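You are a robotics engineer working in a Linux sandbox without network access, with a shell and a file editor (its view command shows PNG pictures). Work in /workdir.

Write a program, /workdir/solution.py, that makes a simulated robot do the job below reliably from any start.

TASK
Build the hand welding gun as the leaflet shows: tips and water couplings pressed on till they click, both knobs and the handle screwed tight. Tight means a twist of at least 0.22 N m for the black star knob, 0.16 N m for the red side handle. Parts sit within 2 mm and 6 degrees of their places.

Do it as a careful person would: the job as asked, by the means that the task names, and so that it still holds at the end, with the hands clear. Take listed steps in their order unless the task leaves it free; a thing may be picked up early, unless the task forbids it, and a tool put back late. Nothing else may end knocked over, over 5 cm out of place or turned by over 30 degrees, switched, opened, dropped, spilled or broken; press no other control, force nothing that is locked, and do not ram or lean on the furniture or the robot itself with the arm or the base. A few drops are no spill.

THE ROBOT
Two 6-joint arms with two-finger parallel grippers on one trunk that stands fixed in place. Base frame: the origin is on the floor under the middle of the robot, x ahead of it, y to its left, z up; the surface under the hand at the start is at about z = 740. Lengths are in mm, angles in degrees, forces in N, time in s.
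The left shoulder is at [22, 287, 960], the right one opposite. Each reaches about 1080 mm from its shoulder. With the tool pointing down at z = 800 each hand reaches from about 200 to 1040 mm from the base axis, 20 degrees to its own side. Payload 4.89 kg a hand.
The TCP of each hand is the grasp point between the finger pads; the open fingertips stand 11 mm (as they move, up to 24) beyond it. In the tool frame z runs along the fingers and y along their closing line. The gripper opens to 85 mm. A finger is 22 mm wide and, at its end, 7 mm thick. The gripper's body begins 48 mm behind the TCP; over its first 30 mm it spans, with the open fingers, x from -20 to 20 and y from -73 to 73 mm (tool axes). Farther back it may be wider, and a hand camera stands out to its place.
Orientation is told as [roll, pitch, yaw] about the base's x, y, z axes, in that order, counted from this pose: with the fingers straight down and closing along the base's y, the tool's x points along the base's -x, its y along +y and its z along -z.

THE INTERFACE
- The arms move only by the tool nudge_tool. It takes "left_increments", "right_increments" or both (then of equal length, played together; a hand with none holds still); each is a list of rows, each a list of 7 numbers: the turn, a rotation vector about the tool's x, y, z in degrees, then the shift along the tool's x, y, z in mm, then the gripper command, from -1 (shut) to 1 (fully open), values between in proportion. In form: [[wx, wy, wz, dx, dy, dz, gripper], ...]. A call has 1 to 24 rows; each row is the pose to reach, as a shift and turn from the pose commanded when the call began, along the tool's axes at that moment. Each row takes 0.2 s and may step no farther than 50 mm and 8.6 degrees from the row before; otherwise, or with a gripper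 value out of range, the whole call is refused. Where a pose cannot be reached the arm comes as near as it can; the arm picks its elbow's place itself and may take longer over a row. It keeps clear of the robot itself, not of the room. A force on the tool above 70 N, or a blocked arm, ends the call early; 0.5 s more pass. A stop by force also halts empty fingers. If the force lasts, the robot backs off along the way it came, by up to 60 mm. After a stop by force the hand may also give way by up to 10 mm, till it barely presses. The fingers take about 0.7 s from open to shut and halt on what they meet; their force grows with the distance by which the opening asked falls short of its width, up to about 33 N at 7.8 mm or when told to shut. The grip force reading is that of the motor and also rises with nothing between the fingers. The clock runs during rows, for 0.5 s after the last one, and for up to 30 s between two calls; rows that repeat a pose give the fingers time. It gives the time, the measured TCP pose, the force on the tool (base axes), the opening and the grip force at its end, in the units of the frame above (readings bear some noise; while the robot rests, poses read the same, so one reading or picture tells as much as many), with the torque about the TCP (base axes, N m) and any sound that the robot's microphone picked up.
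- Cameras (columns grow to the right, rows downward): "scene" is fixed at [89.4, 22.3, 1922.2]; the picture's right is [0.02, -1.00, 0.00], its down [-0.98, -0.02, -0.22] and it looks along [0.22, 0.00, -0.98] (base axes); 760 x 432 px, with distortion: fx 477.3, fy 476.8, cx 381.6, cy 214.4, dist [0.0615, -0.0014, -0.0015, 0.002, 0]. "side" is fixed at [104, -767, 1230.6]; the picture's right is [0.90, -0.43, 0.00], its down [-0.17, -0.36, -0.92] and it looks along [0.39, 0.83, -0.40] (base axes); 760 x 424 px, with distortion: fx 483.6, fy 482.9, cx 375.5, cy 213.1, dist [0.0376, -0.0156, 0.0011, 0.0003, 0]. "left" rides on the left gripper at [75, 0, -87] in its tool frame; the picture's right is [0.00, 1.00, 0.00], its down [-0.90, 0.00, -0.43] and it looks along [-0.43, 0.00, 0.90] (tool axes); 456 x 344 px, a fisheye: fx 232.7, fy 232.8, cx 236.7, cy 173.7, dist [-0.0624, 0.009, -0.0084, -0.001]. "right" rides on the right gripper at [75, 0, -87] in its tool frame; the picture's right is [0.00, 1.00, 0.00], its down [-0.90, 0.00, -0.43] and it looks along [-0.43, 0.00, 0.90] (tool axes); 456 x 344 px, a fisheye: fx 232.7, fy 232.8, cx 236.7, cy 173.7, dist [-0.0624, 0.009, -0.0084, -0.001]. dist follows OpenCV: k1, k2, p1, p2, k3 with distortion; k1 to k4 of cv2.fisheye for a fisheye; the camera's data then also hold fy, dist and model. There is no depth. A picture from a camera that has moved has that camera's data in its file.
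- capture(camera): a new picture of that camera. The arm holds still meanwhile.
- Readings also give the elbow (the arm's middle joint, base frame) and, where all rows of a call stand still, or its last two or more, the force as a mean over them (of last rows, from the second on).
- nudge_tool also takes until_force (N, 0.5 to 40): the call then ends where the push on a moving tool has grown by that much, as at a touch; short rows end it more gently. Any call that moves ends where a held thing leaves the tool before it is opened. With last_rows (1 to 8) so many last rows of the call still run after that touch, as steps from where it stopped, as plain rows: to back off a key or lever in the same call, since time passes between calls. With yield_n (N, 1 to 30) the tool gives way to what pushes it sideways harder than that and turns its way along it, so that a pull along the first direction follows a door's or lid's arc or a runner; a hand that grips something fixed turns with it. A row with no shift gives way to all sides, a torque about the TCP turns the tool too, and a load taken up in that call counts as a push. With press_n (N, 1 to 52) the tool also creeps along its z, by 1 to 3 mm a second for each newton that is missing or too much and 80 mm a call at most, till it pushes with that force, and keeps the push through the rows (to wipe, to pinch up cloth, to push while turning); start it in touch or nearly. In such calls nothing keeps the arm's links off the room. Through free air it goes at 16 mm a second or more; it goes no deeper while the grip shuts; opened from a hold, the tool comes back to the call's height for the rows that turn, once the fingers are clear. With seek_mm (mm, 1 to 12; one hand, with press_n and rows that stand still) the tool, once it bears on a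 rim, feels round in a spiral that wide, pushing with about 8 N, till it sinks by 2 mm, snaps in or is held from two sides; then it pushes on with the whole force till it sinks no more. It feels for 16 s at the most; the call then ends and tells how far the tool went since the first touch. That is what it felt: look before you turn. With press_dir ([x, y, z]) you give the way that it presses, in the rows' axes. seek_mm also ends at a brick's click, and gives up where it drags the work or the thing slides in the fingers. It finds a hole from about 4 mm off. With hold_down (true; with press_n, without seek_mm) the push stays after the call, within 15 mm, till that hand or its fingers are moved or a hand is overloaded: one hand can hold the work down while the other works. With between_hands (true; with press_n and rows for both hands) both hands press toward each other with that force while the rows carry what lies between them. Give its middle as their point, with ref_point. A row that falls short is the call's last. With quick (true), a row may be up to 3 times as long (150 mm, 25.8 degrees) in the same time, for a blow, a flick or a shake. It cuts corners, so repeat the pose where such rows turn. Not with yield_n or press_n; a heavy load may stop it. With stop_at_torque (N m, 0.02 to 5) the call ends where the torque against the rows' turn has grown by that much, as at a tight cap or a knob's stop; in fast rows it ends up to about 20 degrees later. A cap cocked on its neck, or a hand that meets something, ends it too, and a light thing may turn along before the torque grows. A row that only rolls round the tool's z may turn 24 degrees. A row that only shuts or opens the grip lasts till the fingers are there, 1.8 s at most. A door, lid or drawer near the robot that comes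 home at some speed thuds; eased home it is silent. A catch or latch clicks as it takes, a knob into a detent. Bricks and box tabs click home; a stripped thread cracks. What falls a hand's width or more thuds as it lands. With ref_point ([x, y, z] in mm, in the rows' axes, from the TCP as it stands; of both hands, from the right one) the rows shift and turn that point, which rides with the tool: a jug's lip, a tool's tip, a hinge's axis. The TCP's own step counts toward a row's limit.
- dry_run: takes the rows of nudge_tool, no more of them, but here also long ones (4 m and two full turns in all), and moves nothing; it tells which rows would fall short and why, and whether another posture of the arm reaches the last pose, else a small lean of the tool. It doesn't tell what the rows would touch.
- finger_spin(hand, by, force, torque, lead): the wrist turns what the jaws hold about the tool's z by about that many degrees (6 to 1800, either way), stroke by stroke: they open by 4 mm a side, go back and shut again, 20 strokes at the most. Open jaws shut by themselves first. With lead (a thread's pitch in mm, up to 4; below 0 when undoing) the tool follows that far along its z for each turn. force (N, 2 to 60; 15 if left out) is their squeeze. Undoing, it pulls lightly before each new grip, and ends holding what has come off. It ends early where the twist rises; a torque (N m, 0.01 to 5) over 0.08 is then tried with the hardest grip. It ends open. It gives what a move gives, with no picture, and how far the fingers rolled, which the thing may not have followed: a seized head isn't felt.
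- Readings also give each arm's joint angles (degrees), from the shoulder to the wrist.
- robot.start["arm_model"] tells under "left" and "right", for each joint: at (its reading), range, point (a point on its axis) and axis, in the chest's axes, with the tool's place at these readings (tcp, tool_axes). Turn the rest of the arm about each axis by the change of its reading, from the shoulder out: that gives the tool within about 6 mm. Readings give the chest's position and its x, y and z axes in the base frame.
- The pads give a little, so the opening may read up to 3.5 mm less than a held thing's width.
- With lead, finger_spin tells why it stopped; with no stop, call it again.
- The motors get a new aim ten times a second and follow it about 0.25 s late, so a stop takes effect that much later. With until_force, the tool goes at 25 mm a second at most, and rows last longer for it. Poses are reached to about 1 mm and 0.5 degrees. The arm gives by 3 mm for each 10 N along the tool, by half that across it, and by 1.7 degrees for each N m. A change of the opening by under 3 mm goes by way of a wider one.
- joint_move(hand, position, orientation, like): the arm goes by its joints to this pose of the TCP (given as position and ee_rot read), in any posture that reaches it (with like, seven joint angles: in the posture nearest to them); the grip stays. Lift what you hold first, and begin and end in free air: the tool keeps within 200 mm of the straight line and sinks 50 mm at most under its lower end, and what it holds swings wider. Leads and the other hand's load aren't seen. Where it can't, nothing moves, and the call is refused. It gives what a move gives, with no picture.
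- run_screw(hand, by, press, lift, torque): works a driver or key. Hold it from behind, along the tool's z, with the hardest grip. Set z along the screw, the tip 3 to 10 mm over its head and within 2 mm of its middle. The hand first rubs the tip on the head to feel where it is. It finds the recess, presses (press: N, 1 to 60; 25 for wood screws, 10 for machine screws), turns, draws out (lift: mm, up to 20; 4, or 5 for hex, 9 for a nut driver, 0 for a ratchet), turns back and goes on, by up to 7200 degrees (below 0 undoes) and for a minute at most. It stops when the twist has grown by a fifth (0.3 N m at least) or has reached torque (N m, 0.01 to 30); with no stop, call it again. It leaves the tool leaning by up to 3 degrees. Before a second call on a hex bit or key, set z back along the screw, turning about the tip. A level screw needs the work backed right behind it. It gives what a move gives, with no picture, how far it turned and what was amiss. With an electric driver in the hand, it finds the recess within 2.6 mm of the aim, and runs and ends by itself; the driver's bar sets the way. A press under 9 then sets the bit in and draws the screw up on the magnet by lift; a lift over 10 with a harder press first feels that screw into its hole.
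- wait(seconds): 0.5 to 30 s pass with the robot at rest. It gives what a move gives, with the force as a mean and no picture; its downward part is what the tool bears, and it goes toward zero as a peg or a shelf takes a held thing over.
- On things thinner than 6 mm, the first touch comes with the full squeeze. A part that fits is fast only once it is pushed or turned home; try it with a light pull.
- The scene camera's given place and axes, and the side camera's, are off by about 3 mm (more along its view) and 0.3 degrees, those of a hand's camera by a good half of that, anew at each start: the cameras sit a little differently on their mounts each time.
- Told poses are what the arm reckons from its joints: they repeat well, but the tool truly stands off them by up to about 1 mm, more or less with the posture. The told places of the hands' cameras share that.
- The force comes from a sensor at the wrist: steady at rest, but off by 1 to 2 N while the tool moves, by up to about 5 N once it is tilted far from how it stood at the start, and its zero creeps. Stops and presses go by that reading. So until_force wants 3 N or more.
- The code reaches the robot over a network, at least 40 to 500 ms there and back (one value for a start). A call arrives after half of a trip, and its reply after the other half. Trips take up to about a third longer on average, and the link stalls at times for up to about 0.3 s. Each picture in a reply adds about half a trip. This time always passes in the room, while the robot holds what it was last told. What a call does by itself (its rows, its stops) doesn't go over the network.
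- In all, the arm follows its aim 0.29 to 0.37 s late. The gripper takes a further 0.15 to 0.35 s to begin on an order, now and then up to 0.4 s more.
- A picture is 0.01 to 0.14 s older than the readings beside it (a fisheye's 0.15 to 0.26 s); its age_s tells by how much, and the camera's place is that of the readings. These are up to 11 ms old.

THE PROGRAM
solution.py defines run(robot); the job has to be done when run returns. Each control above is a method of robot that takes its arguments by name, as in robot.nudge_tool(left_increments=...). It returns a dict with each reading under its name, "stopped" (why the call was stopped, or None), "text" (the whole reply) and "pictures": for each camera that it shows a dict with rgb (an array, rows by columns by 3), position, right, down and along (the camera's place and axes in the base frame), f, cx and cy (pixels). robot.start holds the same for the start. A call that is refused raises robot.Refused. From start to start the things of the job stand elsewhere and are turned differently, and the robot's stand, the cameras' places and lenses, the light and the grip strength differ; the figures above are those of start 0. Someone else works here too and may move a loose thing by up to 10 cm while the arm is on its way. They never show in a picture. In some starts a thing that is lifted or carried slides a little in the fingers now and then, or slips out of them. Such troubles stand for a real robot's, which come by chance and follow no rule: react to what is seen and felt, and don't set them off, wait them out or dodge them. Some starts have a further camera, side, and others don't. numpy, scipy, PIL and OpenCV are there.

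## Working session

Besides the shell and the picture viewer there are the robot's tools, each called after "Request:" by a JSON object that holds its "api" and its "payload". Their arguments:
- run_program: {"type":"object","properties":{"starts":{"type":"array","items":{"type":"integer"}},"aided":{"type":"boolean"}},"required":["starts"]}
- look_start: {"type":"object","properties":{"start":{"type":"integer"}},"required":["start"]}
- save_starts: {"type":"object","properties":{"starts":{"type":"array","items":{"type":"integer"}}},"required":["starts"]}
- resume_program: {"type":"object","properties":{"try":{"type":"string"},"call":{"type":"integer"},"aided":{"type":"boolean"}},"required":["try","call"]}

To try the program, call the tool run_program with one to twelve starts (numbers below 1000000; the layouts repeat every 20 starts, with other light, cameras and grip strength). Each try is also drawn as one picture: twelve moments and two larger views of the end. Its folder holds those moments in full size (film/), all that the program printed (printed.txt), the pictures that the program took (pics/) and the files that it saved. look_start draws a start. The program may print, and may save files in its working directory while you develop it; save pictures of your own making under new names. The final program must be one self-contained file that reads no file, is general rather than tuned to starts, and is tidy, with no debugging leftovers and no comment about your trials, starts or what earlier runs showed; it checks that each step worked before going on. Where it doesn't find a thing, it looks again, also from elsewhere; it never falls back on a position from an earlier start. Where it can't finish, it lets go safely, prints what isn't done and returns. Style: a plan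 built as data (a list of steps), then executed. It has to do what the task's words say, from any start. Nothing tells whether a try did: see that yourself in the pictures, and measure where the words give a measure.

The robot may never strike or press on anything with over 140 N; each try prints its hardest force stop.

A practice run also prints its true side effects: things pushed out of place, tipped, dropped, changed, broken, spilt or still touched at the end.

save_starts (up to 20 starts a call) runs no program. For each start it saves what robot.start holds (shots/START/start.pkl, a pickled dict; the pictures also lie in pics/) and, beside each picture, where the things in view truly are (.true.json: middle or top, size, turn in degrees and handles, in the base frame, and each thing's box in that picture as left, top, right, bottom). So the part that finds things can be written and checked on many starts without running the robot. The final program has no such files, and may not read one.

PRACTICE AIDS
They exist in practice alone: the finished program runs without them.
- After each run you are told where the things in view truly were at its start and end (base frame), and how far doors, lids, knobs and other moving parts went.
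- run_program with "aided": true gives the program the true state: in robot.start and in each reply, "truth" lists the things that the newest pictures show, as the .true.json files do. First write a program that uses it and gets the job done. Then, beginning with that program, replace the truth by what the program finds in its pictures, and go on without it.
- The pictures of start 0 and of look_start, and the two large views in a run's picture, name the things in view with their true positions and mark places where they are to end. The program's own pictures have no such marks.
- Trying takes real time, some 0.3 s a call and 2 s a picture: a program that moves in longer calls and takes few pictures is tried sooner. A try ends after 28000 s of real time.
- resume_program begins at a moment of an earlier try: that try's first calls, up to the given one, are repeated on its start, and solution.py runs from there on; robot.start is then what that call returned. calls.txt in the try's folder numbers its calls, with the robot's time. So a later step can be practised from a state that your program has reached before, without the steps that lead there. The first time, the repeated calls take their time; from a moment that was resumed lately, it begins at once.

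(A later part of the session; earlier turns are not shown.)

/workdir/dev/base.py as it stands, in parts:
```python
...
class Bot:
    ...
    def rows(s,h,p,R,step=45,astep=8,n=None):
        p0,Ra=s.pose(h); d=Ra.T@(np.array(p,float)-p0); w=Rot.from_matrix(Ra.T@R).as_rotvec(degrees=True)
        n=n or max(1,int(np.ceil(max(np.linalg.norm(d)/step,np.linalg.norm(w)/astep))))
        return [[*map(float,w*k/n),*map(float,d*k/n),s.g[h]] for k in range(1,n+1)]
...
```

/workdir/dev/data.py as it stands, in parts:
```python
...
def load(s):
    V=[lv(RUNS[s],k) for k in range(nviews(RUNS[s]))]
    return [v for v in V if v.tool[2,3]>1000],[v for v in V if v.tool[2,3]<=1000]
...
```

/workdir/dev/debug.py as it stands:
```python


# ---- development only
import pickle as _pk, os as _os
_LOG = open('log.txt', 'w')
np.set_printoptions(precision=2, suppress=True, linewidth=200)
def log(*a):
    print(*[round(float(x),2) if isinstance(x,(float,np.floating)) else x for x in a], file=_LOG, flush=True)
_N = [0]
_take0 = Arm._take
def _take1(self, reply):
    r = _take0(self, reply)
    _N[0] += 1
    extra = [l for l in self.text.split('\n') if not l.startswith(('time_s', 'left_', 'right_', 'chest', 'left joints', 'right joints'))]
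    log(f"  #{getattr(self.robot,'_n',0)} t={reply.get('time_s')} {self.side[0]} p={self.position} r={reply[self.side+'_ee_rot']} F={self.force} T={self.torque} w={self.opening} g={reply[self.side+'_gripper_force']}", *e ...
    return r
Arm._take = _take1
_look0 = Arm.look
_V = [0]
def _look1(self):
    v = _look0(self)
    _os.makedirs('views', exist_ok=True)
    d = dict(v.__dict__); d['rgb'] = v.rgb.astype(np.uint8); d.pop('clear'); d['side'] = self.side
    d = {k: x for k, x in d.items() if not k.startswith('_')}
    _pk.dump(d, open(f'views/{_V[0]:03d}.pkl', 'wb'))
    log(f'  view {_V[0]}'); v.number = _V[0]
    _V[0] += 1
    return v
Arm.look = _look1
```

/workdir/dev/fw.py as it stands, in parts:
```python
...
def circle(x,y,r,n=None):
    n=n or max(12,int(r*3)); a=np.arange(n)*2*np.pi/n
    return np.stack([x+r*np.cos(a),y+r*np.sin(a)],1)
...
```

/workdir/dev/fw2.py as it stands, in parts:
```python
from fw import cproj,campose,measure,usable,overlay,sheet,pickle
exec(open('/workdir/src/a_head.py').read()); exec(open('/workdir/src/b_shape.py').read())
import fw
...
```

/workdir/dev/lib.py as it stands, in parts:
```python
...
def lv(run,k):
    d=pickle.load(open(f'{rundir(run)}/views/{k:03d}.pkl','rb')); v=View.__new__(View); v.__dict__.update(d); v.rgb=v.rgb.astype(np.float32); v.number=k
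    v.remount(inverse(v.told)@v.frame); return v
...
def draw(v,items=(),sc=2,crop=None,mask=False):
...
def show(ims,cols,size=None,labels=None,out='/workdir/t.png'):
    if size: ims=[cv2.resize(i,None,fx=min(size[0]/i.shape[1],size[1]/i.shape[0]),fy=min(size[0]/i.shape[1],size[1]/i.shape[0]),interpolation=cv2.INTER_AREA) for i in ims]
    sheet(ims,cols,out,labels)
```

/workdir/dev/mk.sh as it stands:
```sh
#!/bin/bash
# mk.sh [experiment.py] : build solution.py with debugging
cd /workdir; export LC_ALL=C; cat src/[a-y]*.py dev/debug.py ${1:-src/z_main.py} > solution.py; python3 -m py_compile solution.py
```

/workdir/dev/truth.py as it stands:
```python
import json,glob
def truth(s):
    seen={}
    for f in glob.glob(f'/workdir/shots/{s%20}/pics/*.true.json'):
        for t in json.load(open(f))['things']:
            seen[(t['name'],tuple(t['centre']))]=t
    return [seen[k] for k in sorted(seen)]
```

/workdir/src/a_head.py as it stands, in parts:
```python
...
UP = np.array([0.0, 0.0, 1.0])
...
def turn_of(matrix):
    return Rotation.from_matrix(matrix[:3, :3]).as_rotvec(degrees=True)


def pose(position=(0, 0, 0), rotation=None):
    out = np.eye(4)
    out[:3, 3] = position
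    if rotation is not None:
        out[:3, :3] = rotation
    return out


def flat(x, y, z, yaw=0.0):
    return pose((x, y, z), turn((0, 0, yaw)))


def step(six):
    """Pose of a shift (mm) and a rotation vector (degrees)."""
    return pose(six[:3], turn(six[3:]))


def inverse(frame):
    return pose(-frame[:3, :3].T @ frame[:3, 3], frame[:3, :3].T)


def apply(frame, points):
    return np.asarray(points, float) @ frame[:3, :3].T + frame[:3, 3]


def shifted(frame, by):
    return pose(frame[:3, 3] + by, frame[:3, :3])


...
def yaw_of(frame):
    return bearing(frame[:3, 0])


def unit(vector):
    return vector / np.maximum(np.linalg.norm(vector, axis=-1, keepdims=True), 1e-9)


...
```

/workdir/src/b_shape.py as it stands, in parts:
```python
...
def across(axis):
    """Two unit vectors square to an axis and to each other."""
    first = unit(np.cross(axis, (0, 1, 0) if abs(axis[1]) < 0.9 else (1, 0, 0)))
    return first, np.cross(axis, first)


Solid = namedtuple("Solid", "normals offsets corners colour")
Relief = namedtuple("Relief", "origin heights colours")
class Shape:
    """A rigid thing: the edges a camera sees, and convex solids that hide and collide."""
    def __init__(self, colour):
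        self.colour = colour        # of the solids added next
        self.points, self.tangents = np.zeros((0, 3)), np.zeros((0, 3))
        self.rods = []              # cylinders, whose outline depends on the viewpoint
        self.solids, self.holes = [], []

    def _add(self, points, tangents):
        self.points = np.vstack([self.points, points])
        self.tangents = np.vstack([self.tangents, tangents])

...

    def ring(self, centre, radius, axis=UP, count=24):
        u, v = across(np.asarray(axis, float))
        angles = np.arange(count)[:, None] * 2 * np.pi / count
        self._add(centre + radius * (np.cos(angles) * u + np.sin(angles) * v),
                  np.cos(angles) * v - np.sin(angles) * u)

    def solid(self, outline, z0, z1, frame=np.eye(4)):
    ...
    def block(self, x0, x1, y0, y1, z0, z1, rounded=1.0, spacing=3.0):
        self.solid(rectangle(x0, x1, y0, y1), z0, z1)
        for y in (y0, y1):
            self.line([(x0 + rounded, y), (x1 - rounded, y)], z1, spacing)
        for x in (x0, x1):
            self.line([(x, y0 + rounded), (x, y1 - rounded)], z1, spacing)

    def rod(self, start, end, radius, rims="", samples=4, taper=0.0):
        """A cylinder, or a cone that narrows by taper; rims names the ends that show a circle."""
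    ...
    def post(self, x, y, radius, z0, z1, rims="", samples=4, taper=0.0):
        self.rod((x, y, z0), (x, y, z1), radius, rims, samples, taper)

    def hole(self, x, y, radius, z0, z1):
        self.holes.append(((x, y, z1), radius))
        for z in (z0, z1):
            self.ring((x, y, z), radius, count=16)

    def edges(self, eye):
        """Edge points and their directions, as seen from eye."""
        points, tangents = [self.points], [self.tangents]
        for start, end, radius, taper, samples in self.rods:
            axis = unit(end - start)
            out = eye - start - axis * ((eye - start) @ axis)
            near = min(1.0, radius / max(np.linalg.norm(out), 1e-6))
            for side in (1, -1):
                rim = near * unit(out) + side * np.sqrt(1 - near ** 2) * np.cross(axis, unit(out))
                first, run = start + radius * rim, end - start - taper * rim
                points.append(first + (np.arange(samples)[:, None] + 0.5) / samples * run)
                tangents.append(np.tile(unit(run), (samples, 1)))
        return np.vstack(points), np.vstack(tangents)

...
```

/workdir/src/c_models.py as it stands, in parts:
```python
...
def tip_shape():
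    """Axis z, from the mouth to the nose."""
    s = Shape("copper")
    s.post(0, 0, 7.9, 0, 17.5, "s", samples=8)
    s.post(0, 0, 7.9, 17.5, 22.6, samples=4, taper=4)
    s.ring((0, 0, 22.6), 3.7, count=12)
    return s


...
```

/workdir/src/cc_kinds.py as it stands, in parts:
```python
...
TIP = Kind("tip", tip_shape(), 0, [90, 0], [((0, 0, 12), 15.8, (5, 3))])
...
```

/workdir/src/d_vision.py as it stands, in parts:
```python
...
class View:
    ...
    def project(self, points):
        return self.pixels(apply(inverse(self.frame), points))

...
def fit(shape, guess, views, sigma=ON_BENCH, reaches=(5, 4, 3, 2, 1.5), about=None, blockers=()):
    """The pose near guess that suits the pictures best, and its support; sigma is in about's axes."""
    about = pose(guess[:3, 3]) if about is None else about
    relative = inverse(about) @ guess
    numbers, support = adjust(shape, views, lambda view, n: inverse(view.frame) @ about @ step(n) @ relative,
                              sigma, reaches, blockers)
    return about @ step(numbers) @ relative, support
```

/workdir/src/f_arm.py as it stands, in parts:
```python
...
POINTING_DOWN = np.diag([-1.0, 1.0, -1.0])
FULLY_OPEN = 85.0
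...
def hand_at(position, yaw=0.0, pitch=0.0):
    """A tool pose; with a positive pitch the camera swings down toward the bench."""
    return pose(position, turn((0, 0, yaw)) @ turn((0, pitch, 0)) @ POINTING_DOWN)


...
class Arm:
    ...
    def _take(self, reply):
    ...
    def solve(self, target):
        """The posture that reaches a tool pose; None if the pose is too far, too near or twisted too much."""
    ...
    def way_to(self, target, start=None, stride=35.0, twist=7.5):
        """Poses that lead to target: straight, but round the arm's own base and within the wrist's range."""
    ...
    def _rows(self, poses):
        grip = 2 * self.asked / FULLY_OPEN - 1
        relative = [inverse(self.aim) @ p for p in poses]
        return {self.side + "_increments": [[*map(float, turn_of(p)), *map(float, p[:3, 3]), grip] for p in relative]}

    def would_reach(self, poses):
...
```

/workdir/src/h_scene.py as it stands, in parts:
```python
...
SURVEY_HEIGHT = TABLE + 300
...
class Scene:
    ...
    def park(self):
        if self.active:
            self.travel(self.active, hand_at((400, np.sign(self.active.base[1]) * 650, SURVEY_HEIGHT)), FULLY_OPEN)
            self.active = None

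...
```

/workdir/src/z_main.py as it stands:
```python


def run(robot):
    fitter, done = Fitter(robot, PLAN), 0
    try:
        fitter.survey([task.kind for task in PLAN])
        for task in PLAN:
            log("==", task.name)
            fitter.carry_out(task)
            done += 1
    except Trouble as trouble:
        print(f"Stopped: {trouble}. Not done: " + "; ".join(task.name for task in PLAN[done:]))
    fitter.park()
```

```bash
cd /workdir && cat > dev/e7.py <<'E'


def run(robot):
    arms = [Arm(robot, s) for s in ("left",)] if "arm_model" in robot.start else None
    print(sorted(robot.start))
E
cat > dev/e7.py <<'E'


def run(robot):
    st = _pk.load(open('/workdir/shots/3/start.pkl', 'rb'))
    real = robot.wait(seconds=0.5)
    class R: pass
    r = R(); r.start = st
    for side, targets in (("left", [hand_at((625.7, 426, 771), 89.5), hand_at((625.7, 432, 771), 89.5)]), ("right", [hand_at((299.84, 331, 789.4), 120), hand_at((302.6, 326.8, 789.4), 135)])):
        arm = Arm(r, side); arm.robot = robot; arm._take(real); arm.aim = arm.tool
        for t in targets:
            path = [arm.aim]
            for target in [shifted(t, 70 * UP), t]:
                path += arm.way_to(target, path[-1], stride=400, twist=90)
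            print(side, [p[:3, 3].round() for p in path], robot.dry_run(**arm._rows(path[1:]))["text"][:500])
E
dev/mk.sh dev/e7.py
```

```text
(no output)
```

Request:
{"api": "resume_program", "payload": {"try": "012_start23", "call": 130}}

```text
start 23: the program ran to its end; ended at 298 s after 5 calls; force stops 0; side effects: none; picture: runs/013_start23/film.png
truly, at the start (base frame, mm): flanged bush middle [573.0, -235.0, 750.0], turned 27.0 degrees; short copper arm middle [431.0, 537.0, 748.0], turned -92.0 degrees; long copper arm middle [343.0, 628.0, 760.0], turned -106.0 degrees; air cylinder middle [626.0, 420.0, 759.0], turned 179.0 degrees; clevis pin middle [662.0, 90.0, 758.0], turned 88.0 degrees; clevis pin middle [300.0, 331.0, 758.0], turned 158.0 degrees; copper shunt middle [761.0, 577.0, 747.0], turned 75.0 degrees; steel collar middle [466.0, 63.0, 746.0], turned -140.0 degrees; steel collar middle [515.0, 79.0, 746.0], turned 138.0 degrees; nylon spacer middle [654.0, 307.0, 753.0], turned 147.0 degrees; nylon spacer middle [442.0, -197.0, 753.0], turned 98.0 degrees; nylon spacer middle [319.0, -237.0, 753.0], turned 151.0 degrees; yellow side plate middle [506.0, -89.0, 758.0], turned -117.0 degrees; copper gun tip middle [335.0, 182.0, 756.0], turned -90.0 degrees; copper gun tip middle [334.0, 138.0, 756.0], turned -90.0 degrees; black star knob middle [299.0, -56.0, 751.0], turned -108.0 degrees
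truly, at the end (base frame, mm): flanged bush middle [545.0, 220.0, 787.0], turned 70.0 degrees; short copper arm middle [444.0, 180.0, 790.0], turned -90.0 degrees; long copper arm middle [539.0, 202.0, 802.0], turned -90.0 degrees; air cylinder middle [626.0, 420.0, 759.0], turned 179.0 degrees; clevis pin middle [662.0, 90.0, 758.0], turned 88.0 degrees; clevis pin middle [300.0, 331.0, 758.0], turned 158.0 degrees; copper shunt middle [761.0, 577.0, 747.0], turned 75.0 degrees; steel collar middle [466.0, 63.0, 746.0], turned -140.0 degrees; steel collar middle [515.0, 79.0, 746.0], turned 138.0 degrees; nylon spacer middle [654.0, 307.0, 753.0], turned 147.0 degrees; nylon spacer middle [442.0, -197.0, 753.0], turned 98.0 degrees; nylon spacer middle [319.0, -237.0, 753.0], turned 151.0 degrees; yellow side plate middle [506.0, -89.0, 758.0], turned -117.0 degrees; copper gun tip middle [335.0, 182.0, 756.0], turned -90.0 degrees; copper gun tip middle [334.0, 138.0, 756.0], turned -90.0 degrees; black star knob middle [299.0, -56.0, 751.0], turned -108.0 degrees
left [array([435., 179., 867.]), array([626., 426., 841.]), array([626., 426., 771.])] every row is in reach
left [array([435., 179., 867.]), array([626., 432., 841.]), array([626., 432., 771.])] every row is in reach
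right [array([ 400., -650., 1041.]), array([ 384., -317.,  980.]), array([333.,   4., 920.]), array([300., 331., 859.]), array([300., 331., 789.])] right hand would fall short: row 3, 4 (row 3: the arm would meet the other arm; short by 221.0 mm and 27.0 degrees; no clear posture reaches the last pose from here; it does with the tool turned by [7.0, -13.0, 0.0] degrees about the base axes)
right [array([ 400., -650., 1041.]), array([ 384., -319.,  980.]), array([335.,   1., 920.]), array([303., 327., 859.]), array([303., 327., 789.])] right hand would fall short: row 3, 4 (row 3: the arm would meet the other arm; short by 218.0 mm and 30.0 degrees; no clear posture reaches the last pose from here; it does with the tool turned by [11.0, -11.0, 0.0] degrees about the base axes)
```

```bash
cd /workdir && cat > dev/e7.py <<'E'


def run(robot):
    st = _pk.load(open('/workdir/shots/3/start.pkl', 'rb'))
    real = robot.wait(seconds=0.5)
    print(real["left_joint angles"], st["arm_model"]["left"]["range"])
    class R: pass
    r = R(); r.start = st
    for side, targets in (("left", [hand_at((625.7, 426, 771), y) for y in (-90.6, -80, -60, -120)]),):
        arm = Arm(r, side); arm.robot = robot; arm._take(real); arm.aim = arm.tool
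        for t in targets:
          for tw in (90, 45):
            path = [arm.aim]
            for target in [shifted(t, 70 * UP), t]:
                path += arm.way_to(target, path[-1], stride=400, twist=tw)
            print(round(arm.solve(t).twist), [round(yaw_of(p @ pose((0,0,0), POINTING_DOWN))) for p in path], robot.dry_run(**arm._rows(path[1:]))["text"][:300])
E
dev/mk.sh dev/e7.py
```

```text
(no output)
```

Request:
{"api": "resume_program", "payload": {"try": "012_start23", "call": 130}}

```text
start 23: the program ran to its end; ended at 299 s after 9 calls; force stops 0; side effects: none; picture: runs/014_start23/film.png
truly, at the start (base frame, mm): flanged bush middle [573.0, -235.0, 750.0], turned 27.0 degrees; short copper arm middle [431.0, 537.0, 748.0], turned -92.0 degrees; long copper arm middle [343.0, 628.0, 760.0], turned -106.0 degrees; air cylinder middle [626.0, 420.0, 759.0], turned 179.0 degrees; clevis pin middle [662.0, 90.0, 758.0], turned 88.0 degrees; clevis pin middle [300.0, 331.0, 758.0], turned 158.0 degrees; copper shunt middle [761.0, 577.0, 747.0], turned 75.0 degrees; steel collar middle [466.0, 63.0, 746.0], turned -140.0 degrees; steel collar middle [515.0, 79.0, 746.0], turned 138.0 degrees; nylon spacer middle [654.0, 307.0, 753.0], turned 147.0 degrees; nylon spacer middle [442.0, -197.0, 753.0], turned 98.0 degrees; nylon spacer middle [319.0, -237.0, 753.0], turned 151.0 degrees; yellow side plate middle [506.0, -89.0, 758.0], turned -117.0 degrees; copper gun tip middle [335.0, 182.0, 756.0], turned -90.0 degrees; copper gun tip middle [334.0, 138.0, 756.0], turned -90.0 degrees; black star knob middle [299.0, -56.0, 751.0], turned -108.0 degrees
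truly, at the end (base frame, mm): flanged bush middle [545.0, 220.0, 787.0], turned 70.0 degrees; short copper arm middle [444.0, 180.0, 790.0], turned -90.0 degrees; long copper arm middle [539.0, 202.0, 802.0], turned -90.0 degrees; air cylinder middle [626.0, 420.0, 759.0], turned 179.0 degrees; clevis pin middle [662.0, 90.0, 758.0], turned 88.0 degrees; clevis pin middle [300.0, 331.0, 758.0], turned 158.0 degrees; copper shunt middle [761.0, 577.0, 747.0], turned 75.0 degrees; steel collar middle [466.0, 63.0, 746.0], turned -140.0 degrees; steel collar middle [515.0, 79.0, 746.0], turned 138.0 degrees; nylon spacer middle [654.0, 307.0, 753.0], turned 147.0 degrees; nylon spacer middle [442.0, -197.0, 753.0], turned 98.0 degrees; nylon spacer middle [319.0, -237.0, 753.0], turned 151.0 degrees; yellow side plate middle [506.0, -89.0, 758.0], turned -117.0 degrees; copper gun tip middle [335.0, 182.0, 756.0], turned -90.0 degrees; copper gun tip middle [334.0, 138.0, 756.0], turned -90.0 degrees; black star knob middle [299.0, -56.0, 751.0], turned -108.0 degrees
[17.4, 6.9, 0.0, 127.1, 133.0, 93.8, 107.4] [[-170.0, 170.0], [-95.0, 112.0], [0.0, 0.0], [2.0, 164.0], [-66.0, 273.0], [-170.0, 170.0], [-175.0, 175.0]]
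-105 [90, 30, -30, -91, -91] left hand would fall short: row 3, 4 (row 3: joint 6 at its end (1 is at the shoulder); short by 28.0 mm and 82.0 degrees; another posture of the arm reaches the last pose)
-105 [90, 54, 18, -18, -54, -91, -91] left hand would fall short: row 5, 6 (row 5: joint 6 at its end (1 is at the shoulder); short by 15.0 mm and 82.0 degrees; another posture of the arm reaches the last pose)
-94 [90, 5, -80, -80] every row is in reach
-94 [90, 47, 5, -38, -80, -80] every row is in reach
-74 [90, 15, -60, -60] every row is in reach
-74 [90, 52, 15, -23, -60, -60] every row is in reach
-134 [90, 20, -50, -120, -120] left hand would fall short: row 3, 4 (row 3: joint 6 at its end (1 is at the shoulder); short by 17.0 mm and 52.0 degrees; another posture of the arm reaches the last pose)
-134 [90, 48, 6, -36, -78, -120, -120] left hand would fall short: row 5, 6 (row 5: joint 6 at its end (1 is at the shoulder); short by 9.0 mm and 51.0 degrees; another posture of the arm reaches the last pose)
```

```bash
cd /workdir && python3 - <<'E'
import re
def sub(f,a,b):
    s=open(f).read(); assert s.count(a)==1,(f,a,s.count(a)); open(f,'w').write(s.replace(a,b))
sub('src/f_arm.py','''        grip = 2 * self.asked / FULLY_OPEN - 1
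        relative = [inverse(self.aim) @ p for p in poses]
        return {self.side + "_increments": [[*map(float, turn_of(p)), *map(float, p[:3, 3]), grip] for p in relative]}
''','''        rows, last = [], np.zeros(3)
        for relative in (inverse(self.aim) @ p for p in poses):
            short = turn_of(relative)
            last = min(short, short - 360 * unit(short), key=lambda vector: np.linalg.norm(vector - last))
            rows.append([*map(float, last), *map(float, relative[:3, 3]), 2 * self.asked / FULLY_OPEN - 1])
        return {self.side + "_increments": rows}
''')
sub('src/h_scene.py','hand_at((400, np.sign(self.active.base[1]) * 650, SURVEY_HEIGHT))','hand_at((200, np.sign(self.active.base[1]) * 720, SURVEY_HEIGHT))')
sub('src/b_shape.py','''        self.rods = []              # cylinders, whose outline depends on the viewpoint
''','''        self.rods, self.balls = [], []      # their outline depends on the viewpoint
''')
sub('src/b_shape.py','''    def ring(self, centre, radius, axis=UP, count=24):
        u, v = across(np.asarray(axis, float))
        angles = np.arange(count)[:, None] * 2 * np.pi / count
        self._add(centre + radius * (np.cos(angles) * u + np.sin(angles) * v),
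                  np.cos(angles) * v - np.sin(angles) * u)
''','''    def ring(self, centre, radius, axis=UP, count=24):
        self._add(*circle(centre, radius, axis, count))
''')
sub('src/b_shape.py','''Solid = namedtuple(''','''def circle(centre, radius, axis, count):
    """Points on a circle, and its direction at each."""
    u, v = across(np.asarray(axis, float))
    angles = np.arange(count)[:, None] * 2 * np.pi / count
    return centre + radius * (np.cos(angles) * u + np.sin(angles) * v), np.cos(angles) * v - np.sin(angles) * u


Solid = namedtuple(''')
sub('src/b_shape.py','''        points, tangents = [self.points], [self.tangents]
        for start''','''        outlines = [circle(centre, radius, unit(eye - centre), 32) for centre, radius in self.balls]
        points, tangents = map(list, zip((self.points, self.tangents), *outlines))
        for start''')
sub('src/c_models.py','''    s.post(0, 0, 7.9, 0, 17.5, "s", samples=8)
    s.post(0, 0, 7.9, 17.5, 22.6, samples=4, taper=4)
    s.ring((0, 0, 22.6), 3.7, count=12)
''','''    s.post(0, 0, 7.9, 0, 15, "s", samples=8)
    s.hole(0, 0, 5.8, 0, 0)
    s.post(0, 0, 6.5, 15, 22.6, samples=0, taper=2)
    s.balls.append(((0, 0, 15), 7.9))
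''')
E
cd dev && cat > t17.py <<'E'
from lib import *
ims=[]
G=flat(545,220,740,-90)
def stub(x,y0,k,z):
    s=Shape('copper'); s.rod((x,y0+k*8.7,z),(x,y0+k*17.5,z),6.8,'e',6); s.rod((x,y0+k*17.5,z),(x,y0+k*28,z),5.3,'e',6); s.block(x-60,x+10.3,y0-8.7,y0+8.7,z-8,z+8); return s
for k in (97,98,102,103):
    v=lv(12,k)
    P={97:flat(334.7,137,756,183)@step((-11.3,0,0,0,90,0)),102:flat(334.7,181,756,-1.5)@step((-11.3,0,0,0,90,0))}
    if k in P: F,sup=fit(TIP.shape,P[k],[v],(3,3,0,0,0,5),(6,4,3,2,1.5),pose(apply(P[k],(0,0,11)))); last=F
    else: F,sup=fit(TIP.shape,shifted(last,25*UP),[v],(1,1,0,0,0,3),(6,4,3,2,1.5),pose(apply(last,(0,0,11))+25*UP))
    print(k,apply(F,(0,0,11.3)),sup)
    ims.append(cv2.resize(draw(v,[(TIP.shape,F)],sc=8,crop=12),(400,480)))
for k,s in ((99,stub(119,0,-1,49.3)),(100,stub(119,-110,1,49)),(104,stub(119,-110,1,49)),(105,stub(119,-110,1,49)),(96,stub(119,-110,1,49)),(96,stub(119,0,-1,49.3)),(106,stub(119,-110,1,49))):
    v=lv(12,k); c=v.project(apply(G,[s.rods[1][0]]))[0]; im=draw(v,[(s,G)],sc=6); x,y=(c*6).astype(int); ims.append(im[max(0,y-240):y+240,max(0,x-200):x+200])
show(ims,4)
E
python3 t17.py
```

```text
97 [335.16 136.7  756.  ] 0.6452390190641467
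98 [335.85 136.89 781.  ] 0.0
102 [336.37 181.42 756.  ] 0.6262752898554848
103 [336.39 181.46 781.  ] 0.7484642595191068
```

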